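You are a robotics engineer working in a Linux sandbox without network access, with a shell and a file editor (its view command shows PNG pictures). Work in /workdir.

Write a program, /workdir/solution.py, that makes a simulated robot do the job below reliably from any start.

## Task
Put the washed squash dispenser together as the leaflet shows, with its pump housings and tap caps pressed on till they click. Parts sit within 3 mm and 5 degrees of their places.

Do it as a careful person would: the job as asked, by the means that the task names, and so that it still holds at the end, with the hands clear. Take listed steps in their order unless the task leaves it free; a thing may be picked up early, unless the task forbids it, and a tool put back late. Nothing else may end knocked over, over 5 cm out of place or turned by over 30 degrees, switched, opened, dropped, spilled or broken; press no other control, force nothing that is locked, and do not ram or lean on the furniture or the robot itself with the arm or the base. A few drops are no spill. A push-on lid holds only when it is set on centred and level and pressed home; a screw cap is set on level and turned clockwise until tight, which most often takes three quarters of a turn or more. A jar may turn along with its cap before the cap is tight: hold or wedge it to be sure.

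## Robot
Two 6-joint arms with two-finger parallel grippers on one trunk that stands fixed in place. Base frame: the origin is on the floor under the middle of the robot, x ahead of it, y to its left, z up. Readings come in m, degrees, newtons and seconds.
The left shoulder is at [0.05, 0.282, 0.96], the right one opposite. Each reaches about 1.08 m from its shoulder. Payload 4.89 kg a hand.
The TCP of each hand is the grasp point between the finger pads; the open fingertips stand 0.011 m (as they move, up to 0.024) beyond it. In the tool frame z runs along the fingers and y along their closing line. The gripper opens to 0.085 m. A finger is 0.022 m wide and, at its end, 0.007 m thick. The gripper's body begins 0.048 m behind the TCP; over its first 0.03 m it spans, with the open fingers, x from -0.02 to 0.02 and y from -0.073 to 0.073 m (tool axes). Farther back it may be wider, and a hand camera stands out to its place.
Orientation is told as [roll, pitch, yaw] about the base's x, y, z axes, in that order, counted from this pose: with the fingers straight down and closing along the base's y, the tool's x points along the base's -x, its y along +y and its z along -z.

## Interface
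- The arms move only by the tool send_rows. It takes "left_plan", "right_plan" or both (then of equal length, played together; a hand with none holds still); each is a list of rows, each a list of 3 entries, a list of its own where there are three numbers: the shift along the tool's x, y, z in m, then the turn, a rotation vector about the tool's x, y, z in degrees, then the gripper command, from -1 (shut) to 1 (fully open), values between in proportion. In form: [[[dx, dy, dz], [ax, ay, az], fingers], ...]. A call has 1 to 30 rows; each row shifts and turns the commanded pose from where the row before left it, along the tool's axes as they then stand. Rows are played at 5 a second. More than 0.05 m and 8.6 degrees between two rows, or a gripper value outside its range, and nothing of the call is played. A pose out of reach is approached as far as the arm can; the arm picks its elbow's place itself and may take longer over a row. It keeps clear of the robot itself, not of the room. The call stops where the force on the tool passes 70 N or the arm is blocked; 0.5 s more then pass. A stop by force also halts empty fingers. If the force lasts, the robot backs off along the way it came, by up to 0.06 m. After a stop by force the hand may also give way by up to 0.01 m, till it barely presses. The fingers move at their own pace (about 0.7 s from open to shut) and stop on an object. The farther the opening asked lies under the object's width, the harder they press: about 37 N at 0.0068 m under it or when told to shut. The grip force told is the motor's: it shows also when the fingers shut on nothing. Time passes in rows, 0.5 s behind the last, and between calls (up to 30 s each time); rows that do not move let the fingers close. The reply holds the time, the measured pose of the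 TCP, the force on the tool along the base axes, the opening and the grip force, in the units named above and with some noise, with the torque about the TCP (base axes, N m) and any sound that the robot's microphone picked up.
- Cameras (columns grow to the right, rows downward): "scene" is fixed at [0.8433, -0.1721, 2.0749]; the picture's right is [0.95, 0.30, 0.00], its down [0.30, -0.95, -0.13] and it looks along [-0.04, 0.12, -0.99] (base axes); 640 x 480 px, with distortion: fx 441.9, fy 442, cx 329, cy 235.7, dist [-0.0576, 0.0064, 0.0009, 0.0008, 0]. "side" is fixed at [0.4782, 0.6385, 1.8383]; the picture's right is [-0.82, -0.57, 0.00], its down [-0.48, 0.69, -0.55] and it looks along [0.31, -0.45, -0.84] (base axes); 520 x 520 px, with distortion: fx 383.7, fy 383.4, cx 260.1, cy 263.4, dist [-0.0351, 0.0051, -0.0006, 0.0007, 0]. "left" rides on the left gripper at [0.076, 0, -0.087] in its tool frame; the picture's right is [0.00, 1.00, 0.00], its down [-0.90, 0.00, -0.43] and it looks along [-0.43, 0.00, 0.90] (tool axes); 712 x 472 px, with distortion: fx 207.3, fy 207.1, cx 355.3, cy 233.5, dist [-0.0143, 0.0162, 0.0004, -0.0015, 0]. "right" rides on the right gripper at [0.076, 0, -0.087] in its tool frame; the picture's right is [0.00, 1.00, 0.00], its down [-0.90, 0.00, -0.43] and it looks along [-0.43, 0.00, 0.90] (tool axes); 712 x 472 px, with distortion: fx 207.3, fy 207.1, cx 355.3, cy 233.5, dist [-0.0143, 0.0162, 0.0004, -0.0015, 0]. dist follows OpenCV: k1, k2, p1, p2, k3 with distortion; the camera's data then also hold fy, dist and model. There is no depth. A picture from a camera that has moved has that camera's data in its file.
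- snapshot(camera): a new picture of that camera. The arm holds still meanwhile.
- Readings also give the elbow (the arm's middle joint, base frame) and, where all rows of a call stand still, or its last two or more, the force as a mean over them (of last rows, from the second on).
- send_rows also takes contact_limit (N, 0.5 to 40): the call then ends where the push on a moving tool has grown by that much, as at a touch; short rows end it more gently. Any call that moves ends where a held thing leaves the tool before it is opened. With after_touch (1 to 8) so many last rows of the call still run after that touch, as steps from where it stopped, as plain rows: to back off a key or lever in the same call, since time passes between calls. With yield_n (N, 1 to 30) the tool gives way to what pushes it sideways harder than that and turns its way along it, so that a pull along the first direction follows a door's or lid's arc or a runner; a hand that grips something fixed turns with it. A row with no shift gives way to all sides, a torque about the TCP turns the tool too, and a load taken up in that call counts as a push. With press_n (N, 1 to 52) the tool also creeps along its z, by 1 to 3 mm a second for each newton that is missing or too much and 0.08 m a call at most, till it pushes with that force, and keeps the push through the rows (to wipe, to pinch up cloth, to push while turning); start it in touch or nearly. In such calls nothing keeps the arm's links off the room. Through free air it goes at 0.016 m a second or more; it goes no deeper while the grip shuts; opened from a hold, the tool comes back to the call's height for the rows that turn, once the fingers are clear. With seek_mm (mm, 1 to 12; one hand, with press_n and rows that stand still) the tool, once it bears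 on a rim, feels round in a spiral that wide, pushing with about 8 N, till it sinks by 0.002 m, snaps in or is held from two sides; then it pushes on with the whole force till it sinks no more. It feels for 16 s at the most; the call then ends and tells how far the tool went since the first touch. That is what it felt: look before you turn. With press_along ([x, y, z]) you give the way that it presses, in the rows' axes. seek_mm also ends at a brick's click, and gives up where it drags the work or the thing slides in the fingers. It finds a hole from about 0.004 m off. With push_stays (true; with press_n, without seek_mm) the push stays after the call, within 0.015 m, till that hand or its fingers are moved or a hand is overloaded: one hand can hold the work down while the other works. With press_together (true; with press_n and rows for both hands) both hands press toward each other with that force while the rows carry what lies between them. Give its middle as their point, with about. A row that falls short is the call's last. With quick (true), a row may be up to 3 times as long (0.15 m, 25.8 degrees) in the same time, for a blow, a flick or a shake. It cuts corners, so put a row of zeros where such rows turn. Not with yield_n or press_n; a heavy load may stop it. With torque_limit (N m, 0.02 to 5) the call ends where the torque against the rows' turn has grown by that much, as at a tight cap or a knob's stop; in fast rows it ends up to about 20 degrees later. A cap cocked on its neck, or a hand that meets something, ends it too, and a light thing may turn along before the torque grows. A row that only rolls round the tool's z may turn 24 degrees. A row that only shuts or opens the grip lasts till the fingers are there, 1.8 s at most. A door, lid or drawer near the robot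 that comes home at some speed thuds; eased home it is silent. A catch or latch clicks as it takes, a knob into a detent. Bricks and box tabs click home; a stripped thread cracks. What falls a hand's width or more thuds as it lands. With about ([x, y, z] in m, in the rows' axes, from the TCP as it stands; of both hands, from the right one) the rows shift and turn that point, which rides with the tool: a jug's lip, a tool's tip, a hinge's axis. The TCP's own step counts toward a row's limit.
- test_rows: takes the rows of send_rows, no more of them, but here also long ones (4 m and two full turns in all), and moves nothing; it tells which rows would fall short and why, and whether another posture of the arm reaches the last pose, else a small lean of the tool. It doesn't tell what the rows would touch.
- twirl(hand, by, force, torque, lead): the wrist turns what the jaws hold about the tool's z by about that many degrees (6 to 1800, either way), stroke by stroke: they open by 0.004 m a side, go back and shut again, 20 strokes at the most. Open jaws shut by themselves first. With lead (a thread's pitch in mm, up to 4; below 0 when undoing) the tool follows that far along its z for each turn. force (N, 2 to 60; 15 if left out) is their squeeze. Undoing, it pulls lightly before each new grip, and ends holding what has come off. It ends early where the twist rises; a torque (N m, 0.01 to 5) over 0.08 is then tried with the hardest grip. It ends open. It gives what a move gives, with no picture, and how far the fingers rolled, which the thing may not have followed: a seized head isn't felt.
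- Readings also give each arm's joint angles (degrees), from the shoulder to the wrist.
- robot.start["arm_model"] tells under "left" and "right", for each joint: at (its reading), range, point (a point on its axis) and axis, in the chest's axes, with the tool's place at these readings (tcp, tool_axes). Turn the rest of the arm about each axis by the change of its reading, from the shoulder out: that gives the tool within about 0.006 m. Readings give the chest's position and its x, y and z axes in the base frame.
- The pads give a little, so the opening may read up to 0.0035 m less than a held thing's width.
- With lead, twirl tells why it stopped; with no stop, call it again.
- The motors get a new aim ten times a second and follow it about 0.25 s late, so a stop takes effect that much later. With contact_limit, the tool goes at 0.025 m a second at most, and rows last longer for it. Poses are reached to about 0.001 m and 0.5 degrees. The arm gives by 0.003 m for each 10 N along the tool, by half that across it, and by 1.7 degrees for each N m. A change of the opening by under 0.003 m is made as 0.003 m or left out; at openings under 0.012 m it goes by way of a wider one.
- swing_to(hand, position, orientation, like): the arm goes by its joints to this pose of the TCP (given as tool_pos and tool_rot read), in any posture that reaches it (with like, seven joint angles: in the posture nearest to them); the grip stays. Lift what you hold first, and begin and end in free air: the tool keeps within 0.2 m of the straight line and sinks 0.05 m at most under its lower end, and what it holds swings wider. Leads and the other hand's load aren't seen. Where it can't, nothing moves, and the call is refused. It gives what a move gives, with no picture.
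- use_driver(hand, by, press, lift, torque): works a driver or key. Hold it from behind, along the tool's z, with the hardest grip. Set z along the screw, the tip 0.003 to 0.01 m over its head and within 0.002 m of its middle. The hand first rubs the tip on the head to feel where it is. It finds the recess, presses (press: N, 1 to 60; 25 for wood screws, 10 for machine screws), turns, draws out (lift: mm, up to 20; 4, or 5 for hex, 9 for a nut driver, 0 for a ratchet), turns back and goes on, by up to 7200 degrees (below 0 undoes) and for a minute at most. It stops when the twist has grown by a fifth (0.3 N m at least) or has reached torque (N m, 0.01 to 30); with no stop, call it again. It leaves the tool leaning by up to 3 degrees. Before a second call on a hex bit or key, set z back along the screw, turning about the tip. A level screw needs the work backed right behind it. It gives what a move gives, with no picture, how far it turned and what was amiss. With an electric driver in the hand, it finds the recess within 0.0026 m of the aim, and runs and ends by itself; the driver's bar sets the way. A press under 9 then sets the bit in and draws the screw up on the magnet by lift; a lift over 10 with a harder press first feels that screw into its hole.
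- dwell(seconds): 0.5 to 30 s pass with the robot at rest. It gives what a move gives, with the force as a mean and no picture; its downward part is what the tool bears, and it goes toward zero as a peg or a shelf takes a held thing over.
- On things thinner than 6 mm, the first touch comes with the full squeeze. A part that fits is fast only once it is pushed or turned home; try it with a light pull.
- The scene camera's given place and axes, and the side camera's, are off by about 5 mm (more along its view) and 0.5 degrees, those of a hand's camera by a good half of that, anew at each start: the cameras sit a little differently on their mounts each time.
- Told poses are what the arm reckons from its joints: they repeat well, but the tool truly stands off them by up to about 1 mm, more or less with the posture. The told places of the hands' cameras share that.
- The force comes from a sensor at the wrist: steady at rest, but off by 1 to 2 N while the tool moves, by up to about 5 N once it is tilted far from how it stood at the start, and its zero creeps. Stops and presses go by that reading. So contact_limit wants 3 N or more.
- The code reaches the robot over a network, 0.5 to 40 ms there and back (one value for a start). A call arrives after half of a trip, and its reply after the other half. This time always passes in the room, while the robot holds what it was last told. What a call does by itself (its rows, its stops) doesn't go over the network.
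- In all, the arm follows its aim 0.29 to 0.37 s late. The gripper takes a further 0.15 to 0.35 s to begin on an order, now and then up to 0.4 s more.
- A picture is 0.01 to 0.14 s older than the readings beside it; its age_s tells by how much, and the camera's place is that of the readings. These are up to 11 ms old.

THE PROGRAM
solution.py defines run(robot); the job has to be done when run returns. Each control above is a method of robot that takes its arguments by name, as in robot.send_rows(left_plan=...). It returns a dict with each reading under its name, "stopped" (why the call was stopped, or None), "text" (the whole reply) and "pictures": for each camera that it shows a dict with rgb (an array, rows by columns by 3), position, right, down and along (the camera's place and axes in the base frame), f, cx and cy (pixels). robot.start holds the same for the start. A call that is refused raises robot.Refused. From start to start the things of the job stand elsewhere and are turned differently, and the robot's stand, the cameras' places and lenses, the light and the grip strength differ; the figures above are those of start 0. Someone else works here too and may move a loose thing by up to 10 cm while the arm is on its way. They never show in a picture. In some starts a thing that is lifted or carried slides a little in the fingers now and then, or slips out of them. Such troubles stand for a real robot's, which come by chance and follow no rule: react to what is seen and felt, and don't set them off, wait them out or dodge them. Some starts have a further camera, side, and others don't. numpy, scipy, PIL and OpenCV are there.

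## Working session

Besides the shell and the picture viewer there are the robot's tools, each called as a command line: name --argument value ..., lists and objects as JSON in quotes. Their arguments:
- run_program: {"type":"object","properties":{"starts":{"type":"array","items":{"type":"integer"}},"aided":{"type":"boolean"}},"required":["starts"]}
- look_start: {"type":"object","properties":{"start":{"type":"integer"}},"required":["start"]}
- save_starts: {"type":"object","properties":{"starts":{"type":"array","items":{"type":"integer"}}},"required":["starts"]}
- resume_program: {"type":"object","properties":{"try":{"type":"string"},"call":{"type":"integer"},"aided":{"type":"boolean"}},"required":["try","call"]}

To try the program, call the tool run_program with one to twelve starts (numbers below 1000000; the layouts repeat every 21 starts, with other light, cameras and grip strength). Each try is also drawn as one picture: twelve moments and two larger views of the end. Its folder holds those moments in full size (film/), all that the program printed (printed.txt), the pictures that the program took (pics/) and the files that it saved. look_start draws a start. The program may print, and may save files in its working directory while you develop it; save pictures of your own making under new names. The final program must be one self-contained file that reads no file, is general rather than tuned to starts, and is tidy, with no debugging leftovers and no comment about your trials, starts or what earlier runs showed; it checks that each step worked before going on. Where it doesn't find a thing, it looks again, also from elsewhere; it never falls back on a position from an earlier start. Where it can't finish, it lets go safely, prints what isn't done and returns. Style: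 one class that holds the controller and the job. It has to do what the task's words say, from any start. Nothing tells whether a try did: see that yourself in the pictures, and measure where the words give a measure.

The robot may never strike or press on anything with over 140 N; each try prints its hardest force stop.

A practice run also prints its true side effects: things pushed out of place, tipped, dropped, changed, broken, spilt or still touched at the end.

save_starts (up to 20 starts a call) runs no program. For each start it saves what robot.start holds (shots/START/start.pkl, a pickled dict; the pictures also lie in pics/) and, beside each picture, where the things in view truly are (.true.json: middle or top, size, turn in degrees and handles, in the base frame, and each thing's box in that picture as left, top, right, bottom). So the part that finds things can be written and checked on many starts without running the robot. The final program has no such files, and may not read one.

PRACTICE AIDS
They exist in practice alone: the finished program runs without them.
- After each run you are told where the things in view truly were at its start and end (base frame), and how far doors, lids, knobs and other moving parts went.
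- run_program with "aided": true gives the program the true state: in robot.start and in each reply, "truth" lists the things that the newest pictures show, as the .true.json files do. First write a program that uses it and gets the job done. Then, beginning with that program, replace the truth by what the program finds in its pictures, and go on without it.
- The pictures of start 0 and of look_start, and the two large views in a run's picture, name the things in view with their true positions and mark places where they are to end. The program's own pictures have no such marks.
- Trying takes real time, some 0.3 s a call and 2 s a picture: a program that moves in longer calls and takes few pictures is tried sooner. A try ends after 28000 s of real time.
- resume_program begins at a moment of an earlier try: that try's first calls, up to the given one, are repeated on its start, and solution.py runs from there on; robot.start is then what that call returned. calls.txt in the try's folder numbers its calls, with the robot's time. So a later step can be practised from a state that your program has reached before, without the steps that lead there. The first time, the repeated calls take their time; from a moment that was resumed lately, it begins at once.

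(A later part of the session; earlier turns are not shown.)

```bash
cd /workdir && sed -n 1,400p src/f_job*
```

```text
# ---------------------------------------------------------------- the job

WORK_AREA = Record(pose=frame([-0.06, 0, 0]), half=(0.255, 0.67))
SURVEY = [(-0.3, 0.44), (-0.02, 0.4), (-0.1, 0.1), (-0.3, 0.16), (-0.3, -0.16), (-0.1, -0.1), (-0.02, -0.4), (-0.3, -0.44)]
SURVEY_SHIFTS = [(0, 0), (-0.05, -0.09), (0.04, 0.08)]
LEAST_SCORES = (0.25, 0.2, 0.12)
CLOSE_UPS = [(-0.04, 0.05), (-0.1, 0), (-0.04, -0.05)]
SPARE_SPOTS = np.array([[upright([x, y, 0], yaw) for yaw in range(0, 360, 30)]
                        for x in (-0.22, -0.15, -0.08, -0.01, 0.06) for y in np.arange(-0.56, 0.57, 0.07)])
DETOUR = 4.0
CELL = 0.04
TABLE_FRONT = -0.33
PLAIN_FIND = 0.3
TOUCH = 4
TRIES = 16
# A sample of how far a seat may lie from where it was seen: along x, along y and, at the part's end, by a turn.
LIKELY_ERRORS = np.random.default_rng(0).normal(size=(2000, 3)) * np.resize([0.7, 0.7, 0.7, 1.5], 2000)[:, None] * MM


class Assembler:
    """Controls the two arms, one at a time, and does the job."""

    def __init__(self, robot):
        self.robot = robot
        self.reply = robot.start
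        self.mounts = {hand: camera_mount(robot.start["pictures"][hand]) for hand in SIDE}
        self.hand = "left"
        self.aim = self.tool()
        self.fingers = OPEN
        self.base = None
        self.parts = []
        self.load = None
        self.handled = None
        self.clicked = False
        self.surveys = 0
        self.grasp_tried = frame()
        self.grasps_failed = []

    # ------------------------------------------------------------ readings

    def tool(self, hand=None):
        hand = hand or self.hand
        return frame(self.reply[hand + "_tool_pos"], turn("xyz", self.reply[hand + "_tool_rot"]) @ FINGERS_DOWN)

    def gap(self, hand=None):
        return self.reply[(hand or self.hand) + "_finger_gap"]

    def force(self):
        return np.array(self.reply[self.hand + "_wrist_force"])

    def load_pose(self):
        return self.tool() @ self.load.held

    def tool_for(self, poses):
        """Where the tool is when the load is at these poses."""
        return poses @ inverse(self.load.held)

    def height_over(self, pose):
        """How far the load, or else the empty hand, is over the pose."""
        return ((self.load_pose() if self.load else self.tool()) - pose)[2, 3]

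    def look(self, camera=None):
        """A new view, by default from the working hand, without what the gripper hides."""
        camera = camera or self.hand
        picture = self.robot.snapshot(camera=camera)["pictures"][camera]
        if camera not in SIDE:
            return make_view(picture, frame(picture["position"], np.transpose([picture[key] for key in ("right", "down", "along")])))
        view = make_view(picture, self.tool(camera) @ self.mounts[camera])
        for block in hand_blocks(self.gap(camera)):
            cover(view, apply(self.tool(camera), block), 1)
        return view

    # ------------------------------------------------------------ moving

    def play(self, poses, **options):
        """Send tool poses as rows. False where a touch ended them."""
        while poses:
            rows = []
            for pose in poses[:30]:
                step = inverse(self.aim) @ pose
                rows.append([step[:3, 3].tolist(), spin_of(step[:3, :3]).tolist(), 2 * self.fingers / OPEN - 1])
                self.aim = pose
            self.reply = self.robot.send_rows(**{self.hand + "_plan": rows}, **options)
            self.clicked |= "snap" in self.reply["text"]
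            stop, played = self.reply["stopped"], len(rows)
            if stop:
                self.aim = self.tool()
                played = apart(np.array(poses[:30]), self.aim).argmin()
            if self.load and self.gap() < self.load.grasp.width - min(0.005, self.load.grasp.width / 2):
                lost, pose, self.load = self.load.part, self.load_pose(), None
                lost.pose = lost.pose if lost.seat else pose
                raise RuntimeError(f"the {lost.kind.name} {'slipped out of' if stop else 'is not between'} the fingers")
            if stop and "left the tool" not in stop:
                if "contact_limit" not in options:
                    raise RuntimeError(f"the arm was stopped: {stop}")
                return False
            poses = poses[played:]
        return True

    def move(self, pose, step=0.03, still=0, **options):
        """Go on a straight line."""
        start = self.aim
        shift, twist = pose[:3, 3] - start[:3, 3], spin_of(pose[:3, :3] @ start[:3, :3].T)
        count = int(max(np.linalg.norm(shift) / step, np.linalg.norm(twist) / 8)) + 1
        line = [frame(start[:3, 3] + shift * part, spin(twist * part) @ start[:3, :3]) for part in np.arange(1, count + 1) / count]
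        return self.play(line + [pose] * still, **options)

    def rise(self, height, step=0.015):
        """Go straight up, or as far up as the arm reaches."""
        self.aim = self.tool()
        line = shifted(np.array([self.aim] * 8), np.linspace(0, height, 8)[:, None] * UP)
        spans = np.hypot(*posture_for(self.hand, line)[:, 1:3].T)
        self.move(line[spans <= max(STRETCH - 0.002, spans[0])][-1], step, still=2)

    def lower(self, depth, limit=TOUCH, step=0.002):
        """Go straight down till something is touched. True where nothing was."""
        return self.move(shifted(self.aim, -depth * UP), step, contact_limit=limit)

    def swing(self, pose):
        """Go by the joints on a route that is clear of everything known."""
        path = self.route(posture_for(self.hand, self.tool()), posture_for(self.hand, pose))
        self.aim = self.tool()
        self.play([*arm_at(self.hand, path)[0], pose, pose])

    def hover(self, pose, tries=4):
        """Come down to the pose from a little above till the hand stands exactly there."""
        for done in range(tries):
            self.play([shifted(pose, 0.005 * UP), pose, pose, pose])
            tool, gain = self.tool(), 1 / (done + 1)
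            miss = pose[:3, 3] - tool[:3, 3]
            self.aim = frame(pose[:3, 3] - gain * miss, spin(gain * spin_of(tool[:3, :3] @ pose[:3, :3].T)) @ pose[:3, :3])
            if np.hypot(*miss[:2]) < 0.3 * MM:
                break
        self.aim = frame(tool[:3, 3], self.aim[:3, :3])

    def press(self, free, force, done, way=-UP):
        """Push harder step by step, and only along the way, till it is done or the force is reached.

        free: the force on the hand when it touches nothing."""
        for _ in range(60):
            push = self.force() - free
            if done() or push[2] > force:
                break
            step = (way * (push[2] + 3) + push) * [0.22, 0.22, 0.6]
            self.move(shifted(self.aim, np.clip(step, -2.5, 2.5) * MM), still=2)
        return done()

    def ease_off(self, lift=0.0):
        """End a push."""
        self.move(frame(self.tool()[:3, 3] + lift * UP, self.aim[:3, :3]), still=1)

    def grip(self, gap):
        self.fingers = min(gap, OPEN)
        self.play([self.aim])

    def park(self):
        self.swing(frame([0.42, 0.3 * SIDE[self.hand], 1.02], FINGERS_DOWN))

    def use(self, hand):
        """Rest the working arm where it is the other's turn."""
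        if hand != self.hand:
            self.park()
            self.hand = hand
            self.aim = self.tool()
            self.fingers = min(self.gap(), OPEN)

    # ------------------------------------------------------------ keeping clear

    def clearances(self, hand, postures, gap, target=None):
        """For each posture how far arm, hand and load stay from each solid. The fingers may touch the target."""
        poses, corners = arm_at(hand, postures)
        fingers = finger_balls(gap)
        balls = np.vstack([fingers, body_balls(gap)])
        if self.load:
            balls = np.vstack([balls, np.pad(apply(self.load.held, self.load.part.kind.skin), ((0, 0), (0, 1)))])
        forearm = np.linspace(corners[:, 0], corners[:, 1], 7, axis=1)
        wrist = np.linspace(corners[:, 1], corners[:, 2], 3, axis=1)
        centres = np.concatenate([apply(poses, balls[:, :3]), forearm, wrist, corners[:, 3:]], 1)
        radii = np.pad(balls[:, 3], (0, 11), constant_values=0.062)
        things = [(np.eye(4), [TRUNK, RESTING_ARM[hand]], 0, 0)]
        if self.base:
            things.append((self.table(), ROOM + BASE.solids, 0, 0))
        things += [(part.pose, part.kind.solids, len(fingers) * (part is target), 0.003 * (not part.seat and part is not target))
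                   for part in self.parts if not (self.load and part is self.load.part)]
        room = []
        for pose, solids, first, doubt in things:
            local = apply(inverse(pose), centres[:, first:])
            room += [(distance(solid, local) - radii[first:]).min(1) - doubt for solid in solids]
        return np.stack(room, 1)

    def costs(self, hand, poses, gap, height=0.0, target=None):
        """How awkward each tool pose is when it is reached from that height; endless where it can't be."""
        flat = poses.reshape(-1, 4, 4)
        postures = posture_for(hand, flat)
        cost = strain(postures) + strain(posture_for(hand, shifted(flat, height * UP))) / 2
        reached = np.isfinite(cost)
        if reached.any():
            room = self.clearances(hand, postures[reached], gap, target)
            cost[reached] += np.where(room.min(1) < MM, np.inf, 2 * (np.clip(1 - room / 0.02, 0, 1) ** 2).sum(1))
        return cost.reshape(poses.shape[:-2])

    def effort(self, hand, poses):
        """A small cost for the way that the arm has to go to these poses."""
        change = np.abs(posture_for(hand, poses) - posture_for(hand, self.tool(hand)))
        return 0.2 * (hand != self.hand) + np.sqrt(change @ [0.001, 0.1, 0.1, 0.001, 0.001, 0.001])

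    def route(self, start, end):
        """The postures from start to end that arch no higher than it takes to keep clear."""
        gap = max(self.fingers, self.gap())
        at_ends = self.clearances(self.hand, np.array([start, end]), gap).min(0)
        for margin, vias in product((0.012, 0.005, 0) if self.load else (0.03, 0.012, 0.005, 0), routes(start, end)):
            path = through(self.hand, [start, *vias, end], 0.025 if self.load else 0.04)
            between = np.vstack([path, (path[1:] + path[:-1]) / 2])
            if (self.clearances(self.hand, between, gap) > np.minimum(margin, at_ends - 0.004)).all():
                return path
        raise RuntimeError("there is no clear way for the arm")

    def harm(self, tools):
        """How bad it would be if the load fell from the hand at these poses: the worse, the higher it is
        and the nearer to other things or to the table's edge."""
        points = apply(tools @ self.load.held, self.load.part.kind.skin)
        drop, landing = points[..., 2].min(1) - TABLE, points * [1, 1, 0] + (TABLE + 0.008) * UP
        to_edge = apply(inverse(self.table()), landing)[..., 0].min(1) - TABLE_FRONT
        harm = (1 + (drop / 0.07) ** 2) * (1 + 4 * np.exp(-to_edge / 0.07))
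        for other in [self.base, *self.parts]:
            if other is not self.load.part and not other.seat:
                local = apply(inverse(other.pose), landing)
                room = np.min([distance(solid, local).min(1) for solid in other.kind.solids], 0)
                harm += (1 + 35 * other.kind.skin[:, 2].max()) * np.clip(1 - room / (0.02 + drop / 4), 0, 1)
        return harm

    def low_route(self, start, end):
        """Tool poses that take the load from start to end without tipping it about, low and over the bare table
        as far as that goes; none where there is no such way. The nodes count cells from the start and steps of the turn."""
        def tools(nodes):
            poses, share = shifted(np.array([start] * len(nodes)), CELL * nodes[:, :3] @ axes.T), nodes[:, 3:] / steps
            poses[:, :3, :3] = turn("z", yaw * share) @ start[:3, :3] @ spin(tip * share)
            return poses

        def hindrance(nodes, margin):
            postures = posture_for(self.hand, tools(nodes))
            cost = strain(postures, 0.5)
            reached = np.isfinite(cost)
            room = self.clearances(self.hand, postures[reached], self.load.grasp.width) - np.minimum(0, at_ends - 0.004 - margin)
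            cost[reached] += np.where(room.min(1) < margin, np.inf, 3 * np.clip(1 - room / 0.04, 0, 1).max(1) ** 2)
            return cost

        axes, (yaw, tip) = self.table()[:3, :3], swivel(self.hand, start, end)
        angle = abs(yaw) + np.linalg.norm(tip)
        steps = max(1, round(angle / 30))
        goal = (end - start)[:3, 3] @ axes / CELL
        first, last = np.floor(np.minimum(goal, 0) - [0, 3, 0]), np.ceil(np.maximum(goal, [0, 0, 3]) + [1, 3, 1])
        first[0] = min(first[0], round((TABLE_FRONT + 0.06 - (inverse(self.table()) @ start)[0, 3]) / CELL))
        first[2] = min(0, np.ceil(goal[2]))
        lattice = product(*map(np.arange, first, last + 1), range(steps + 1))
        nodes = np.array([(0, 0, 0, 0), (*goal, steps), *filter(any, lattice)], float)
        at_ends = self.clearances(self.hand, posture_for(self.hand, tools(nodes[:2])), self.load.grasp.width).min(0)
        cost = np.r_[0, 0, hindrance(nodes[2:], 0.015)]
        nodes = nodes[np.isfinite(cost)]
        cost = cost[np.isfinite(cost)] + self.harm(tools(nodes))
        rolls, per_row = posture_for(self.hand, tools(nodes))[:, 5], np.array([CELL / 0.025] * 3 + [angle / steps / 8])
        pairs = cKDTree(nodes).query_pairs(1.8, output_type="ndarray")
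        weights = cost[pairs].sum(1) * (np.linalg.norm(np.diff(nodes[pairs], axis=1)[:, 0] * per_row, axis=1) + 0.01)
        weights[np.ptp(rolls[pairs], axis=1) > 90] = np.inf
        while chain := cheapest_chain(pairs, weights, len(nodes)):
            legs = list(zip(chain, chain[1:]))
            blocked = [leg for leg in legs if np.isinf(hindrance(np.linspace(*nodes[list(leg)], 7)[1:-1], 0.012)).any()]
            if not blocked:
                rows = np.r_[0, np.cumsum(np.linalg.norm(np.diff(nodes[chain], axis=0) * per_row, axis=1))]
                along = np.linspace(0, rows[-1], int(rows[-1]) + 2)[1:]
                return list(tools(np.transpose([np.interp(along, rows, column) for column in nodes[chain].T])))
            for leg in blocked:
                weights[(pairs == sorted(leg)).all(1)] = np.inf
        return []

    def vantage(self, pose, back=0.0, aside=0.0):
        """A clear pose near this one to look from: moved back from where the fingers point, aside and, if need be, up."""
        ahead = pose[:3, 2] * [1, 1, 0]
        shift = aside * pose[:3, 1] - back * ahead / (np.linalg.norm(ahead) + 1e-9)
        shifts = [share * shift + height * UP for share in (1, 0.6, 0.3, 0) for height in (0, 0.02, 0.045)]
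        poses = shifted(np.array([pose] * len(shifts)), np.array(shifts))
        postures = posture_for(self.hand, poses)
        good = np.isfinite(strain(postures, 0.2)) & (self.clearances(self.hand, postures, max(self.fingers, self.gap())).min(1) > 0.008)
        return poses[good.argmax()] if good.any() else pose

    # ------------------------------------------------------------ finding things

    def table(self):
        """The base's frame at the table's own height."""
        return shifted(self.base.pose, (TABLE - self.base.pose[2, 3]) * UP)

    def work_area(self):
        return Record(pose=self.table() @ WORK_AREA.pose, half=WORK_AREA.half)

    def find_base(self):
        """Find the base in the scene camera's picture, else in those of the resting hands."""
        area = Record(pose=frame([0.85, 0, TABLE]), half=(0.45, 0.9))
        for cameras in (["scene"], SIDE):
            views = [self.look(camera) for camera in cameras]
            for view in views:
                tell_colours(view, area)
            found = find(BASE, views, area)[0]
            if found.score > 0.25:
                self.base = Record(kind=BASE, pose=found.pose, seat=None)
                return
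        raise RuntimeError("the dispenser's base is not to be seen")

    def view_over(self, place, lowest):
        """A picture of the table from above a place in the base's frame; None where no hand gets there."""
        point = apply(self.base.pose, [*place, lowest])
        choices = list(product((0, 0.07, 0.14), range(0, 360, 15), (26, 40)))
        poses = np.array([frame(point + height * UP, leaning(heading, lean)) for height, heading, lean in choices])
        liking = np.array([5 * height - np.cos(np.radians(heading - yaw_of(self.base.pose))) for height, heading, _ in choices])
        costs = {hand: self.costs(hand, shifted(poses, -0.03 * UP), OPEN, 0.03) + liking + self.effort(hand, poses) for hand in SIDE}
        hand = min(SIDE, key=lambda hand: costs[hand].min())
        if np.isinf(costs[hand].min()):
            return None
        self.use(hand)
        self.fingers = OPEN
        self.swing(poses[costs[hand].argmin()])
        return self.look()

    def views_over(self, places, lowest):
        return [view for place in places if (view := self.view_over(place, lowest))]

    def survey(self):
        """Look the table over and note where the base and the loose parts are; again from elsewhere while one is missing.

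        The part last handled may rest in any way, and at last any other may have fallen over."""
        def as_before(part):
            return any(other.kind is part.kind and apart(other.pose, part.pose) < 0.006 for other in before)

        lost, views = self.handled, []
        before = [part for part in self.parts if part is not lost]
        sure = [part for part in self.parts if part.seat or part is not lost and not stands(part)]
        for tiles, least in enumerate(LEAST_SCORES, 1):
            self.parts = sure.copy()
            shift = SURVEY_SHIFTS[self.surveys % len(SURVEY_SHIFTS)]
            self.surveys += 1
            views += self.views_over(np.add(SURVEY[::SIDE[self.hand]], shift), 0.28)
            self.measure_base(views)
            self.take_stock(views, least, SEARCH_ORDER if least == LEAST_SCORES[-1] else [lost and lost.kind])
            for part in self.parts[len(sure):] if lost else ():
                if part.kind.edges and not as_before(part) and self.examine(part):
                    sure.append(part)
            if lost and self.missing(lost.kind):
                sure += self.seek(lost, views, tiles)
            if not any(self.missing(sort) for sort in SEARCH_ORDER):
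                return

    def strays(self, part, views, tiles=0):
        """The likely poses of a part near its last known place, in whatever way it rests there."""
        others = [other for other in self.parts if other is not part]
        views = without([other for other in others if not other.seat or other.kind is part.kind], views)
        things = [other for other in others if part.kind is LID or BOWL.name not in (other.kind.name, other.kind.parent)]
        return [squared(part.kind, views, found) for found in find_stray(part.kind, views, [self.base, *things], part.pose, tiles)[:3]]

    def examine(self, part):
        """Look closely at a loose part from three sides and note how it rests. Where it isn't there, it is struck off."""
        middle = apply(inverse(self.table()), middle_of(part))
        best = self.strays(part, self.views_over(middle[:2] + CLOSE_UPS, middle[2] + part.kind.bulk + 0.075))[0]
        if best.score > PLAIN_FIND:
            part.pose = best.pose
        else:
            self.parts = [other for other in self.parts if other is not part]
        return best.score > PLAIN_FIND

    def seek(self, lost, views, tiles):
        """Examine the place where a part was lost, then what looks like it round there. Gives a list of what was found."""
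        for found in [lost, *self.strays(lost, views, tiles)]:
            self.parts.append(Record(kind=lost.kind, pose=found.pose, seat=None))
            if self.examine(self.parts[-1]):
                return self.parts[-1:]
        return []

    def missing(self, sort):
        return (LEAFLET_ORDER.count(sort) or 1) - sum(part.kind is sort for part in self.parts)

    def measure_base(self, views):
        guesses = [shifted(self.base.pose, [x, y, 0]) for x, y in ((0, 0), *product((-0.012, 0.012), repeat=2))]
        fits = [fit(self.guide(BASE), views, guess, [20, 20, 0.1, 0.01, 0.01, 4], (14, 9, 6, 4, 2.5, 1.5)) for guess in guesses]
        change = max(fits, key=lambda found: found.score).pose @ inverse(self.base.pose)
        for part in [self.base, *self.parts]:
            part.pose = change @ part.pose

    def take_stock(self, views, least, upset):
        """Note the loose parts that score at least so much, the plainest first; each hides its place from further searches."""
        views = without([], views)
        for view in views:
            tell_colours(view, self.work_area())
        hide([self.base, Record(kind=LEAFLET, pose=self.base.pose), *self.parts], views)
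        for bar in (least + 0.15, least):
            for sort in filter(self.missing, SEARCH_ORDER):
                for found in find(sort, views, self.work_area(), self.missing(sort), any(sort is other for other in upset)):
                    if found.score > bar:
                        self.parts.append(Record(kind=sort, pose=found.pose, seat=None))
                        hide(self.parts[-1:], views)
```

```bash
cd /workdir && sed -n 401,800p src/f_job*
```

```text
    # ------------------------------------------------------------ planning

    def free_seats(self, sort):
        parents = [part for part in [self.base, *self.parts] if part.kind.name == sort.parent and (part is self.base or part.seat)]
        taken = [part.seat for part in self.parts if part.kind is sort and part.seat]
        return [Record(parent=parent, place=place) for parent, place in product(parents, sort.seats)
                if not any(seat.parent is parent and seat.place is place for seat in taken)]

    def free_spots(self, part, rest=frame()):
        """Poses on the table for setting a part down meanwhile, and whether there is room at each."""
        points = apply(SPARE_SPOTS @ rest, part.kind.skin)
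        room = (points[..., 0] > -0.3) & (np.abs(points[..., 1]) < 0.65)
        for other in [self.base, *self.parts]:
            local = apply(inverse(other.pose) @ self.table(), points)
            for solid in other.kind.solids if other is not part else ():
                room &= distance(solid, local) > 0.025
        return self.table() @ SPARE_SPOTS @ rest, room.all(-1)

    def grasp_costs(self, grasps, poses, height, target=None, lift=0.0):
        """Costs and wrist rolls by hand, grasp and pose of the part. lift: how far over the poses it may be let go."""
        tools = shifted(poses, lift * UP) @ np.array([grasp.tool for grasp in grasps])[:, None]
        openings = np.array([grasp.opening for grasp in grasps])
        costs = np.zeros((2, *tools.shape[:2]))
        for (index, hand), opening in product(enumerate(SIDE), set(openings)):
            costs[index, openings == opening] = self.costs(hand, tools[openings == opening], opening, height, target)
        costs += np.array([grasp.cost for grasp in grasps])[:, None]
        rolls = np.array([posture_for(hand, tools)[..., 5] for hand in SIDE])
        return Record(grasps=grasps, poses=poses, tools=tools, costs=costs, rolls=rolls)

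    def ways_to_take(self, part):
        shape, pose = stance_at(part.kind, part.pose)
        starts = self.grasp_costs(shape.grasps, pose @ shape.turns, 0.05, part)
        starts.costs += [self.effort(hand, starts.tools) + shape.turn_costs for hand in SIDE]
        for failed in self.grasps_failed:
            starts.costs += (apart(starts.tools, failed) < 0.02) & (angle_between(starts.tools, failed) < 15)
        return starts

    @staticmethod
    def cheapest(part, starts, ends, extra, seat=None):
        """The cheapest way to take a part from one of its starting poses to one of the ends."""
        roll = np.abs(starts.rolls[..., None] - ends.rolls[:, :, None])
        total = starts.costs[..., None] + (ends.costs + extra)[:, :, None] + 0.003 * roll
        total[roll > (190 if part.kind.heavy else 360)] = np.inf
        if np.isinf(total.min(initial=np.inf)):
            return Record(cost=np.inf)
        hand, grasp, start, end = np.unravel_index(total.argmin(), total.shape)
        return Record(cost=total.min(), part=part, hand=list(SIDE)[hand], grasp=starts.grasps[grasp],
                      start=starts.poses[start], end=ends.poses[end], seat=seat)

    def by_way_of_the_table(self, part, starts, seats):
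        """The first leg for a part that has to be stood on the table and gripped anew to get to a seat."""
        spots, free = self.free_spots(part)
        ends = self.grasp_costs(part.kind.grasps, spots[free], 0.06, part)
        alike = min(len(part.kind.turns), spots.shape[1])
        last_leg = np.min([seat.costs.min(-1, keepdims=True) for seat in seats], 0)
        for _ in range(2):
            onward = np.full(free.shape, np.inf)
            onward[free] = (ends.costs + last_leg).min((0, 1)) + DETOUR
            onward = np.tile(onward.reshape(len(spots), alike, -1).min(1), alike)[free]
            last_leg = np.minimum(last_leg, (ends.costs + onward).min(-1, keepdims=True, initial=np.inf))
        onward += 4 * apart(spots[free], part.pose) ** 2
        return self.cheapest(part, starts, ends, onward) if stands(part) else self.stand_up(part, starts, spots[free], onward)

    def stand_up(self, part, starts, spots, onward):
        """The first leg for a stray part: to stand it on one of the spots, or else to take it halfway there."""
        way = self.cheapest(part, starts, self.grasp_costs(starts.grasps, spots, 0.06, part, 0.0035), onward)
        if way.cost > 4 * DETOUR and part.kind.holds:
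            tilt, height = part.kind.halfway
            halfway = tipped(part.kind, tilt)
            laid, free = self.free_spots(part, shifted(halfway.rest, height * MM * UP))
            last_leg = (self.grasp_costs(halfway.grasps, spots, 0.06, part, 0.0035).costs + onward).min(-1, keepdims=True, initial=np.inf)
            onward = (self.grasp_costs(halfway.grasps, laid[free], 0.06, part).costs + last_leg).min((0, 1)) + 2 * DETOUR
            ways = [way, self.cheapest(part, starts, self.grasp_costs(starts.grasps, laid[free], 0.06, part), onward)]
            way = min(ways, key=lambda way: way.cost)
        return way

    def make_room(self, part):
        """The plan for taking away the loose neighbour that stands most in the way to a part."""
        def grasps_without(*others):
            everything, self.parts = self.parts, [each for each in self.parts if all(each is not other for other in others)]
            count, self.parts = np.isfinite(self.ways_to_take(part).costs).sum(), everything
            return count

        near = [other for other in self.parts if other is not part and other.kind.grasps and stands(other) and apart(other.pose, part.pose) < 0.25]
        near.sort(key=lambda other: apart(other.pose, part.pose) - grasps_without(other))
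        for other in near if grasps_without(*near) > grasps_without() else ():
            spots, free = self.free_spots(other)
            ends = self.grasp_costs(other.kind.grasps, spots[free], 0.06, other)
            way = self.cheapest(other, self.ways_to_take(other), ends, 200 * np.clip(0.35 - apart(ends.poses, part.pose), 0, 1))
            if np.isfinite(way.cost):
                return way
        return Record(cost=np.inf)

    def plan(self, sort):
        """Which part to take next, with which hand and grasp, and where to. One that has fallen comes first."""
        if self.missing(sort):
            raise RuntimeError(f"the {sort.name} is not to be seen")
        seats, loose = self.free_seats(sort), [part for part in self.parts if part.kind is sort and not part.seat]
        loose = [(part, self.ways_to_take(part)) for part in [part for part in loose if not stands(part)] or loose]
        ends = [self.grasp_costs(sort.grasps, seat.parent.pose @ seat.place @ sort.turns, sort.above, lift=0.004) for seat in seats]
        ways = [self.cheapest(part, start, end, 4 * apart(part.pose, end.poses[0]) ** 2, seat)
                for part, start in loose if stands(part) for seat, end in zip(seats, ends)]
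        if all(way.cost > 3 * DETOUR for way in ways):
            ways += [self.by_way_of_the_table(part, start, ends) for part, start in loose]
        if all(np.isinf(way.cost) for way in ways):
            ways += [self.make_room(part) for part, _ in loose]
        best = min(ways, key=lambda way: way.cost)
        if np.isinf(best.cost):
            raise RuntimeError(f"no hand gets the {sort.name} to its place")
        return best

    # ------------------------------------------------------------ taking a part

    def approach(self, sort):
        """Go over the next part and see that it is where it was. Gives the plan for it."""
        seen = None
        for looks_left in range(4, -1, -1):
            way = self.plan(sort)
            self.handled, self.grasp_tried = way.part, way.start @ way.grasp.tool
            if not looks_left or way.part is seen and (way.hand == self.hand or not stands(seen)):
                return way
            seen = way.part
            if not (self.look_before(way) if stands(seen) else self.examine(seen)):
                raise RuntimeError(f"the {seen.kind.name} isn't where it was")

    def look_before(self, way):
        """Measure a standing part from over the place where it is to be gripped. False where it isn't there."""
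        part = way.part
        self.use(way.hand)
        self.fingers = way.grasp.opening
        self.swing(self.vantage(shifted(self.grasp_tried, 0.055 * UP), back=0.035))
        found = fit_resting(part.kind, [self.look()], part.pose, 3, reaches=(8, 5, 3, 2, 1.5))
        there = found.score >= 0.55 and apart(found.pose, part.pose) <= 0.01
        part.pose = found.pose if there else part.pose
        return there

    def take(self, way):
        """Grip the part and carry it to over where it is to go."""
        tool, sort = way.start @ way.grasp.tool, way.part.kind
        self.use(way.hand)
        self.fingers = way.grasp.opening
        self.swing(shifted(tool, 0.04 * UP))
        self.aim = self.tool()
        if not self.move(tool, 0.005, contact_limit=TOUCH + 1) and apart(self.tool(), tool) > 0.003:
            raise RuntimeError(f"something is in the way to the {sort.name}")
        held = inverse(self.tool()) @ way.start
        held[1, 3] -= (held @ way.grasp.pivot)[1, 3]
        self.load = Record(part=way.part, grasp=way.grasp, held=held, origin=way.start)
        route = self.low_route(shifted(self.tool(), 0.05 * UP), self.tool_for(shifted(way.end, sort.above * UP)))
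        self.grip(0)
        if abs(self.gap() - way.grasp.width) > 0.0025:
            self.load = None
            raise RuntimeError(f"the fingers missed the {sort.name}")
        self.rise(0.05)
        self.measure_load(self.look())
        self.play(route)

    def measure_load(self, view):
        """Note how the part sits between the fingers. Where it doesn't show there, see whether it has slid and tipped."""
        def fitted(slide=0, tip=0):
            guess = shifted(self.load_pose(), -slide * MM * UP) @ pivot @ frame(rotation=turn("y", tip)) @ inverse(pivot)
            return fit(sort.held_edges, [view], guess, spread, pivot=pivot)

        sort, pivot = self.load.part.kind, self.load.grasp.pivot
        spread = [2, 2 if sort is SEAL else 0.15, 0.5, 0.5, 1, 1 if sort.period else 0.01]
        found = fitted()
        if found.score < 0.7 and sort.plain:
            slid = max((fitted(*change) for change in product((2, 4, 6, 8, 10), (0, -5, 5))), key=lambda found: found.score)
            found = slid if slid.score > found.score + 0.25 else found
        if found.score > 0.7:
            self.load.held = inverse(self.tool()) @ found.pose

    def let_go(self):
        """Ease off, open the fingers a little and draw the hand up."""
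        grasp, self.load = self.load.grasp, None
        self.ease_off()
        self.grip(grasp.width + 0.009)
        self.rise(0.055)

    def set_down(self, pose):
        part = self.load.part
        self.swing(self.tool_for(shifted(pose, 0.03 * UP)))
        self.aim = self.tool()
        self.lower(0.04 if tilt_of(pose) < 1 else 0.03, step=0.003)
        if self.height_over(pose) > 0.009:
            raise RuntimeError(f"the {part.kind.name} can't be set down there")
        part.pose = pose
        self.let_go()

    def put_aside(self):
        """Set the load down where there is room, or else where it came from."""
        spots, free = self.free_spots(self.load.part)
        poses = np.concatenate([[self.load.origin], spots[free]])
        tools = self.tool_for(shifted(poses, 0.004 * UP))
        costs = self.costs(self.hand, tools, self.load.grasp.opening, 0.05) + self.effort(self.hand, tools)
        costs[0] = 3 * DETOUR
        self.play(self.low_route(self.tool(), shifted(tools[costs.argmin()], 0.04 * UP)))
        self.set_down(poses[costs.argmin()])

    # ------------------------------------------------------------ fitting a part

    def guide(self, sort):
        """The edges that show where a part of this sort belongs."""
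        housings = [round(part.seat.place[1, 3] / MM) for part in self.parts if part.kind is HOUSING and part.seat]
        return sort.guide or (lambda eye: base_edges(eye, housings))

    def line_up(self, seat, place):
        """Carry the part over its seat and measure both there. Gives the part's pose when it is seated."""
        sort, views = self.load.part.kind, []
        for aside in (sort.aside, -sort.aside):
            self.swing(self.vantage(self.tool_for(shifted(seat.parent.pose @ place, sort.above * UP)), 0.045, aside))
            views.append(self.look())
            self.measure_load(views[-1])
            if sort is not BOWL:
                hide([Record(kind=sort, pose=self.load_pose())], views[-1:])
        turn_spread = 1 if sort.guide in (None, rim_edges) else 0.01
        found = fit(self.guide(sort), views, seat.parent.pose, [2, 2, 0.7, 0.01, 0.01, turn_spread], (6, 4, 2.5, 1.5))
        if found.score > 0.3:
            seat.parent.pose = found.pose
        self.swing(self.tool_for(shifted(seat.parent.pose @ place, sort.above * UP)))
        return seat.parent.pose @ place

    def feel_in(self, goal, hops=12):
        """Lower the part; where it lands on the rim, lift it and try where the opening is likeliest.
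        Gives the force on the free hand once the part has gone in, else None."""
        def goes_in(shifts):
            return np.exp(-0.5 * (np.linalg.norm(shifts[..., None, :] - errors, axis=-1) / sort.play) ** 4)

        sort = self.load.part.kind
        errors = LIKELY_ERRORS * [1, 1, sort.period == 180]
        belief, shift, height = np.ones(len(errors)), np.zeros(3), sort.rim + 0.009
        self.aim = self.tool()
        if not self.move(self.tool_for(shifted(goal, (height + 0.005) * UP)), 0.005, contact_limit=TOUCH):
            return None
        for hop in range(hops):
            self.hover(self.tool_for(goal @ upright([*shift[:2], height], np.degrees(shift[2] / sort.size))), 2 if hop else 4)
            free = self.force()
            self.lower(height + 0.003)
            if self.press(free, sort.probe, lambda: self.clicked or self.height_over(goal) < max(sort.rim / 2, sort.rim - 0.0027)):
                return free
            landed = inverse(goal) @ self.load_pose()
            if landed[2, 3] > sort.rim + 0.002:
                self.load.held = inverse(self.tool()) @ shifted(self.load_pose(), (sort.rim - landed[2, 3]) * UP)
            belief *= (1 - 0.7 * goes_in(shift)) * (1 - 0.7 * goes_in(np.r_[landed[:2, 3], shift[2]]))
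            shift, height = errors[(goes_in(errors[:500]) @ belief).argmax()], sort.rim + 0.003
            self.ease_off(0.004)
        return None

    def press_home(self, goal, free):
        """Push the held part down till it is there or has clicked. True where it is home."""
        sort, back = self.load.part.kind, self.base.pose[:3, 0]
        depth = -4.5 * MM if sort.clicks else 1.2 * MM
        self.press(free, sort.force, lambda: self.height_over(goal) < depth or sort.clicks and self.clicked, sort.slant * back - UP)
        return self.clicked if sort.clicks else self.height_over(goal) < (6.5 if sort.rim > 0.012 else 2.5) * MM

    def fit_in(self, way):
        """Put the load on its seat. From when it hangs over the seat, that is where it is looked for if it slips."""
        part, seat, sort = way.part, way.seat, way.part.kind
        place = upright(seat.place[:3, 3], yaw_of(inverse(seat.parent.pose) @ way.end))
        self.clicked = part.felt_home = part.tight = False
        for _ in range(2):
            goal = self.line_up(seat, place)
            part.pose, part.seat = shifted(goal, -sort.sink * UP), seat
            part.seen_from = self.tool_for(shifted(goal, 0.055 * UP))
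            free = self.feel_in(goal)
            if free is not None:
                part.felt_home = self.press_home(goal, free) and not sort.sink
                if part.felt_home or sort.shoulders:
                    part.tight = not part.felt_home or not sort.clicks and (self.force() - free)[2] > 8
                    return self.let_go()
            self.ease_off()
            self.rise(sort.above - self.height_over(goal))
            part.seat = None
        raise RuntimeError(f"the {sort.name} doesn't go in")

    def push_down(self, part):
        """With a fingertip on either side of its middle, push a part that fits tightly down to its seat."""
        sort = part.kind
        gap, top = np.array(sort.shoulders) * MM
        choices = list(product(range(0, 360, 10), LEANS))
        poses = np.array([pinch(apply(part.pose, top * UP), heading, lean, gap) for heading, lean in choices])
        costs = self.costs(self.hand, poses, gap + 0.009, 0.05, part) + self.effort(self.hand, poses)
        if np.isinf(costs.min()):
            raise RuntimeError(f"the fingers don't get to the {sort.name}")
        goal = poses[(costs + [LEANS[lean] for _, lean in choices]).argmin()]
        ahead = goal[:3, 2] * [1, 1, 0] / np.hypot(*goal[:2, 2])
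        self.fingers = gap
        self.swing(shifted(goal, 0.045 * UP))
        for shift in (0.004, 0.009, -0.003):
            self.fingers = gap
            self.hover(shifted(goal, 0.031 * UP + shift * ahead), 2)
            free = self.force()
            self.lower(0.036, 6)
            self.press(free, 46, lambda: self.clicked if sort.clicks else
                       self.height_over(goal) < 0.5 * MM and (self.force() - free)[2] > 28)
            part.felt_home = self.clicked if sort.clicks else self.height_over(goal) < 1.5 * MM
            self.ease_off()
            self.grip(gap + 0.004)
            self.rise(0.034 - self.height_over(goal))
            if part.felt_home:
                break

    def sits(self, part):
        """Look from two sides whether the part is on its seat and no higher."""
        def high(found):
            return (found.pose - part.pose)[2, 3] > 0.0045

        sort, views = part.kind, []
        for aside in (0.035, -0.035):
            self.swing(self.vantage(part.seen_from, 0.035, aside))
            views.append(self.look())
        spread = [2, 2, 3, 1.5, 1.5, 1 if sort.period else 0.01]
        best = max((fit(sort.seated_edges, views, shifted(part.pose, height * UP), spread) for height in (0, 0.007, 0.014)),
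                   key=lambda found: found.score - 0.12 * high(found))
        return best.score > 0.3 and not high(best)

    def settle(self, part):
        """See that a part on its seat is home, and push it there where it isn't. False where it has come off."""
        for push in (part.tight, True):
            if push and part.kind.shoulders:
                self.push_down(part)
            if self.sits(part) and (part.felt_home or not part.kind.clicks):
                return True
        seat, part.seat = part.seat, None
        self.survey()
        rest = [other for other in self.parts if other.kind is not part.kind or np.linalg.norm(middle_of(other) - middle_of(part)) > 0.004]
        if part.felt_home and (self.missing(part.kind) or len(rest) < len(self.parts)):
            print(f"the {part.kind.name} was felt to go home and lies nowhere else")
            part.seat, self.parts = seat, [*rest, part]
        return part.seat is not None

    # ------------------------------------------------------------ the whole job

    def recover(self):
        """After a mishap: get the hand empty and clear."""
        self.ease_off()
        if self.load:
            self.load.part.seat = None
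            self.rise(0.03)
            self.put_aside()
        else:
            self.grip(max(self.fingers, self.gap() + 0.01))
            self.rise(0.08)

    def install(self, sort):
        """Bring one part of this sort to its seat, over again after each mishap."""
        in_order, way = not self.missing(sort), None
        for _ in range(TRIES):
            try:
                if not in_order:
                    self.recover()
                    self.survey()
                    in_order = True
                if not (way and way.part.seat):
                    way = self.approach(sort)
                    self.take(way)
                    if not way.seat:
                        self.set_down(way.end)
                        in_order = self.examine(way.part)
                        continue
                    self.fit_in(way)
                self.use(way.hand)
                if self.settle(way.part):
                    return
            except RuntimeError as mishap:
                print(f"trying again: {mishap}")
                self.grasps_failed.append(self.grasp_tried)
                in_order = False
        raise RuntimeError(f"the {sort.name} couldn't be fitted")

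    def left_to_do(self):
        return LEAFLET_ORDER[sum(part.seat is not None for part in self.parts):]

    def assemble(self):
        for sort in self.left_to_do():
            self.install(sort)

    def run(self):
        try:
            self.use("right")
            self.park()
            self.find_base()
            self.survey()
            self.assemble()
        except (RuntimeError, self.robot.Refused) as trouble:
            print(f"stopped: {trouble}; not done: {', '.join(sort.name for sort in self.left_to_do())}")
            with suppress(RuntimeError, self.robot.Refused):
                self.recover()
        with suppress(RuntimeError, self.robot.Refused):
            if self.load:
                self.lower(0.3, step=0.005)
                self.let_go()
            self.park()


def run(robot):
    Assembler(robot).run()
```

```bash
cd /workdir && cat src/z_debug.py; ls runs | tail -5; ls dev
```

```text
# ================================================================ development only
import pickle, time, traceback
np.set_printoptions(precision=1, suppress=True, linewidth=200)
LOG, LINES, BRIEF, DROP, TROUBLE, FROM = [], [], [], {}, [], 0.5
_find, _fit, _print = find, fit, print


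def note(*a):
    LINES.append(' '.join(str(x) for x in a))


def print(*a):
    note('PRINT', *a)
    if 'on purpose' not in str(a): _print(*a)
    TROUBLE.append(str(a))
    if DROP and sum('to be seen' in l or 'no hand' in l for l in TROUBLE) > 0 and 'lost' not in TROUBLE: TROUBLE.clear(); raise KeyError('hopeless')


def show(pose):
    return f"{pose[:3,3]/MM} {Rotation.from_matrix(pose[:3,:3]).as_euler('xyz',degrees=True)}".replace('  ', ' ').replace('  ', ' ')


def find(sort, views, area, count=1, *a, **k):
    found = _find(sort, views, area, count, *a, **k)
    note('   find', sort.name, ' '.join(f"{f.score:.2f}@{f.pose[0,3]/MM:.0f},{f.pose[1,3]/MM:.0f},{yaw_of(f.pose):.0f}" + (f",tilt{tilt_of(f.pose):.0f}" if tilt_of(f.pose) > 5 else '') for f in found))
    return found


def fit(edges, views, guess, *a, **k):
    found = _fit(edges, views, guess, *a, **k)
    caller = traceback.extract_stack()[-2].name
    if caller == 'fit_resting': caller = traceback.extract_stack()[-3].name
    if caller == '<genexpr>':
        caller = traceback.extract_stack()[-3].name
        if caller in ('sits', 'measure_load'): LINES[-1] += f' |{found.score:.2f}' + (' ' + show(inverse(traceback.sys._getframe(2).f_locals['part'].pose) @ found.pose) if caller == 'sits' else '')
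    elif caller not in ('find', 'squared', 'fit_stray', '<listcomp>', 'take_stock', 'measure_base'):
        note(f'   fit {caller} {found.score:.2f}/{found.count} d', show(inverse(guess) @ found.pose))
    return found


class Spy:
    def __init__(self, robot):
        self.robot, self.start, self.Refused, self.calls = robot, robot.start, robot.Refused, 0

    def snapshot(self, **k):
        self.calls += 1
        self.shot = self.robot.snapshot(**k)
        return self.shot

    def send_rows(self, **k):
        self.calls += 1
        reply = self.robot.send_rows(**k)
        extra = [l for l in reply['text'].split('\n') if not l.startswith(('left_', 'right_', 'left j', 'right j', 'stops so', 'clock', 'chest', 'done'))
                 and 'as much as was asked' not in l]
        if extra: note(f'   TEXT #{self.calls}', [e[:170] for e in extra])
        return reply


class Debug(Assembler):
    def look(self, camera=None):
        view = Assembler.look(self, camera)
        if camera: return view
        o = self.robot.shot
        self.truth = o.get('truth')
        pic = dict(o['pictures'][self.hand]); pic['rgb'] = cv2.imencode('.png', np.asarray(pic['rgb']))[1]
        tag = '/'.join(f.name for f in traceback.extract_stack()[-6:-1] if f.name != '<listcomp>')
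        LOG.append(dict(tag=tag, hand=self.hand, pic=pic, tool=self.tool(), mounts=self.mounts, mount=self.mounts[self.hand], gap=self.gap(), truth=self.truth, call=self.robot.calls,
                        base=self.base and self.base.pose, clock=self.reply['clock'], parts=[(p.kind.name, p.pose, bool(p.seat)) for p in self.parts],
                        load=self.load and (self.load.part.kind.name, self.load.held)))
        if 'survey' not in tag: note(f'   look {len(LOG)-1}', self.tell(self.load.part.kind, self.tool() @ self.load.held) if self.load else '')
        odd = [f"{t['name']} {np.array(t['centre'])/MM} tilt {t['tilt']} yaw {t['yaw']}" for t in self.truth or [] if t['tilt'] > 8]
        if odd and odd != getattr(self, 'odd', 0): note('   TILTED', len(LOG) - 1, odd)
        self.odd = odd or getattr(self, 'odd', 0)
        return view

    def tell(self, sort, pose):
        near = [t for t in self.truth or [] if t['name'] == sort.name]
        if not near: return ''
        mid = apply(pose, [-0.045 * (sort is BOWL), 0, 0])
        t = min(near, key=lambda t: np.hypot(*(t['centre'][:2] - mid[:2])))
        d = np.r_[t['centre'][:2], t['foot_top_z'][0]] - mid
        yaw = (t['yaw'] + 90 - yaw_of(pose) + 90) % 180 - 90 if sort.period else 0
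        return f"truth-est {np.round(d / MM)} tilt {t['tilt']} yaw {yaw:.0f}"

    def plan(self, sort):
        t = time.time()
        way = Assembler.plan(self, sort)
        a, b = way.start @ way.grasp.tool, way.end @ way.grasp.tool
        text = (f"{sort.name} {way.hand} cost {way.cost:.1f} lean {180-tilt_of(a):.0f} w{way.grasp.width/MM:.0f} from {a[:3,3]/MM} roll {posture_for(way.hand,a)[5]:.0f} "
                f"to {b[:3,3]/MM} roll {posture_for(way.hand,b)[5]:.0f} {'' if way.seat else 'SETDOWN'} {time.time()-t:.1f}s")
        note(f"== #{self.robot.calls} t={self.reply['clock']:.0f}", text)
        return way

    def off(self, goal):
        return '' if goal is None else ((self.load_pose() if self.load else self.tool()) - goal)[:3, 3] / MM

    def grip(self, gap):
        Assembler.grip(self, gap)
        if not gap: note(f"   grip {self.gap()/MM:.1f} {self.reply[self.hand+'_grip_force']}N")

    def lower(self, depth, *a, **k):
        f0 = self.force()
        r = Assembler.lower(self, depth, *a, **k)
        goal = traceback.sys._getframe(1).f_locals.get('goal')
        note(f'   lower #{self.robot.calls}', 'free' if r else 'touch', self.off(goal), 'F', self.force() - f0)
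        return r

    def low_route(self, start, end):
        t = time.time()
        self.planned = Assembler.low_route(self, start, end)
        note(f'   route {len(self.planned)} rows {time.time()-t:.1f}s')
        return self.planned

    def play(self, poses, **options):
        if poses is getattr(self, 'planned', None) and not getattr(self, 'just', False) and RNG.random() < DROP.get(self.load.part.kind.name.split()[-1], DROP.get('all', 0)):
            n, sort, self.just = RNG.integers(int(FROM * len(poses)), len(poses) + 1), self.load.part.kind, True
            Assembler.play(self, poses[:n])
            if n == len(poses): self.swing(self.vantage(self.aim, 0.045 * RNG.random(), sort.aside * RNG.uniform(-1, 1)))
            note('   DROP', sort.name, n, 'of', len(poses), show(inverse(self.table()) @ self.load_pose()), 'look', len(LOG))
            self.load.part.pose = self.load_pose()
            self.fingers, self.load = self.load.grasp.width + 0.02, None
            Assembler.play(self, poses[n:n + 5] or [self.aim])
            BRIEF.append('D')
            raise RuntimeError(f'dropped {sort.name} on purpose')
        try:
            return Assembler.play(self, poses, **options)
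        except RuntimeError as e:
            if 'slipped' in str(e) and self.carried: note('   SLIP', show(inverse(self.table()) @ self.tool()), 'look', len(LOG), traceback.extract_stack()[-2].name, traceback.extract_stack()[-3].name); BRIEF.append('S')
            raise

    carried = True

    def install(self, sort):
        self.just = False
        TROUBLE.clear()
        try:
            Assembler.install(self, sort)
        except KeyError:
            BRIEF.append('HOPELESS-' + sort.name.split()[-1]); note('HOPELESS', sort.name, 'look', len(LOG))
            if any(sort is other for other in (PAN, HOUSING, BOWL)): raise
            self.recover()
            seat = self.free_seats(sort)[0]
            loose = [p for p in self.parts if p.kind is sort and not p.seat]
            if not self.missing(sort): self.parts = [p for p in self.parts if p is not min(loose, key=lambda p: self.ways_to_take(p).costs.min() * -1)]
            self.parts.append(Record(kind=sort, pose=seat.parent.pose @ seat.place, seat=seat)); self.handled = None

    def approach(self, sort):
        way = Assembler.approach(self, sort)
        if not stands(way.part): BRIEF.append('L')
        return way

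    def examine(self, part):
        note('   examine', part.kind.name, show(inverse(self.table()) @ part.pose), 'look', len(LOG))
        r = Assembler.examine(self, part)
        near = [t for t in self.truth or [] if t['name'] == part.kind.name]
        mid = apply(part.pose, part.kind.middle)
        t = min(near, key=lambda t: np.linalg.norm(t['centre'] - mid)) if near else None
        note('   examined', r, show(inverse(self.table()) @ part.pose), f'tilt {tilt_of(part.pose):.0f}', t and f"truth-est {(t['centre'] - mid) / MM} tilt {t['tilt']}")
        return r

    def strays(self, part, views, tiles=0):
        t = time.time()
        r = Assembler.strays(self, part, views, tiles)
        note('   strays', part.kind.name, tiles, f'{time.time()-t:.0f}s', ' | '.join(f"{f.score:.2f} {apply(inverse(self.table()) @ f.pose, part.kind.middle)/MM} t{tilt_of(f.pose):.0f}" for f in r[:3]))
        return r

    def feel_in(self, goal, *a):
        n = len(LINES)
        r = Assembler.feel_in(self, goal, *a)
        hops = sum('lower' in l for l in LINES[n:])
        BRIEF.append(self.load.part.kind.name.split()[-1][:4] + (str(hops) if hops != 1 else '') + ('!' if r is None else ''))
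        return r

    def press(self, free, force, done, *a):
        n = self.robot.calls
        r = Assembler.press(self, free, force, done, *a)
        goal = traceback.sys._getframe(1).f_locals.get('goal')
        if self.robot.calls > n: note('   press', traceback.extract_stack()[-2].name, r, self.robot.calls - n, 'steps', self.off(goal), 'F', self.force() - free)
        return r

    def sits(self, part):
        r = Assembler.sits(self, part)
        note('   placed', part.kind.name, r, self.tell(part.kind, part.pose))
        if not r: BRIEF.append('?')
        return r


STATE = None


def restored(robot):
    job = Debug.__new__(Debug)
    job.robot, job.reply = Spy(robot), robot.start
    job.robot.calls = STATE['call']
    job.mounts, job.hand, job.clicked, job.surveys = STATE['mounts'], STATE['hand'], False, 1
    job.handled = None
    job.aim, job.fingers, job.grasp_tried, job.grasps_failed = job.tool(), min(job.gap(), OPEN), frame(), []
    kinds = {sort.name: sort for sort in SEARCH_ORDER}
    job.base, job.load = Record(kind=BASE, pose=STATE['base'], seat=None), None
    job.parts = [Record(kind=kinds[name], pose=pose, seat=None) for name, pose, seated in STATE['parts']]
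    for sort in dict.fromkeys(id(s) for s in LEAFLET_ORDER):
        for part, (_, _, seated) in zip(job.parts, STATE['parts']):
            if seated and id(part.kind) == sort:
                part.seat = min(job.free_seats(part.kind), key=lambda seat: apart(seat.parent.pose @ seat.place, part.pose))
    if STATE['load']:
        name, held = STATE['load']
        sort = kinds[name]
        part = [p for p in job.parts if p.kind is sort and not p.seat][0]
        tools = [(apart(t @ g.tool, inverse(held)) + angle_between(t @ g.tool, inverse(held)) / 1000, i) for i, g in enumerate(sort.grasps) for t in sort.turns]
        job.load, job.fingers = Record(part=part, grasp=sort.grasps[min(tools)[1]], held=held, origin=part.pose), 0
    return job


def way_for_load(job):
    part = job.load.part
    here = job.tool() @ job.load.held
    seat = min(job.free_seats(part.kind), key=lambda seat: apart(seat.parent.pose @ seat.place, here))
    end = min(seat.parent.pose @ seat.place @ part.kind.turns, key=lambda pose: angle_between(pose, here))
    return Record(part=part, seat=seat, end=end, grasp=job.load.grasp, hand=job.hand)


def experiment(job):
    if job.load:
        way = way_for_load(job)
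        job.fit_in(way)
        job.settle(way.part)
    job.assemble()


def run(robot):
    global RNG
    RNG = np.random.default_rng(int(np.asarray(robot.start['pictures']['scene']['rgb']).sum()) if 'scene' in robot.start.get('pictures', {}) else 0)
    job = restored(robot) if STATE else Debug(Spy(robot))
    t = time.time()
    try:
        experiment(job) if STATE else job.run()
    except Exception:
        note(traceback.format_exc()); _print(traceback.format_exc()[-300:])
    finally:
        _print(' '.join(BRIEF), f'{time.time()-t:.0f}s')
        pickle.dump(LOG, open('log.pkl', 'wb'))
        open('notes.txt', 'w').write('\n'.join(LINES) + '\n')
030_start55
030_start56
030_start57
030_start58
030_start59
allrect.py
ba.py
base1.pkl
base2.pkl
cal0.pkl
core.py
crop.py
cu.py
drops.py
e1.py
e2.py
e3.py
e4.py
e5.py
e6.py
e7.py
ed.py
ef.py
exp.py
feas.py
geo.py
grip.pkl
inhand.py
lib0.py
lib1.py
lr.py
m_base.py
m_grip.py
m_parts.py
m_parts2.py
mont.py
moved.py
off.py
pr.sh
rect.py
resume.py
rs.py
sol.py
st.py
st2.py
st3.py
stock.py
tb.py
v.py
v1.py
vl.py
why.py
x1.py
x2.py
zoom.py
```

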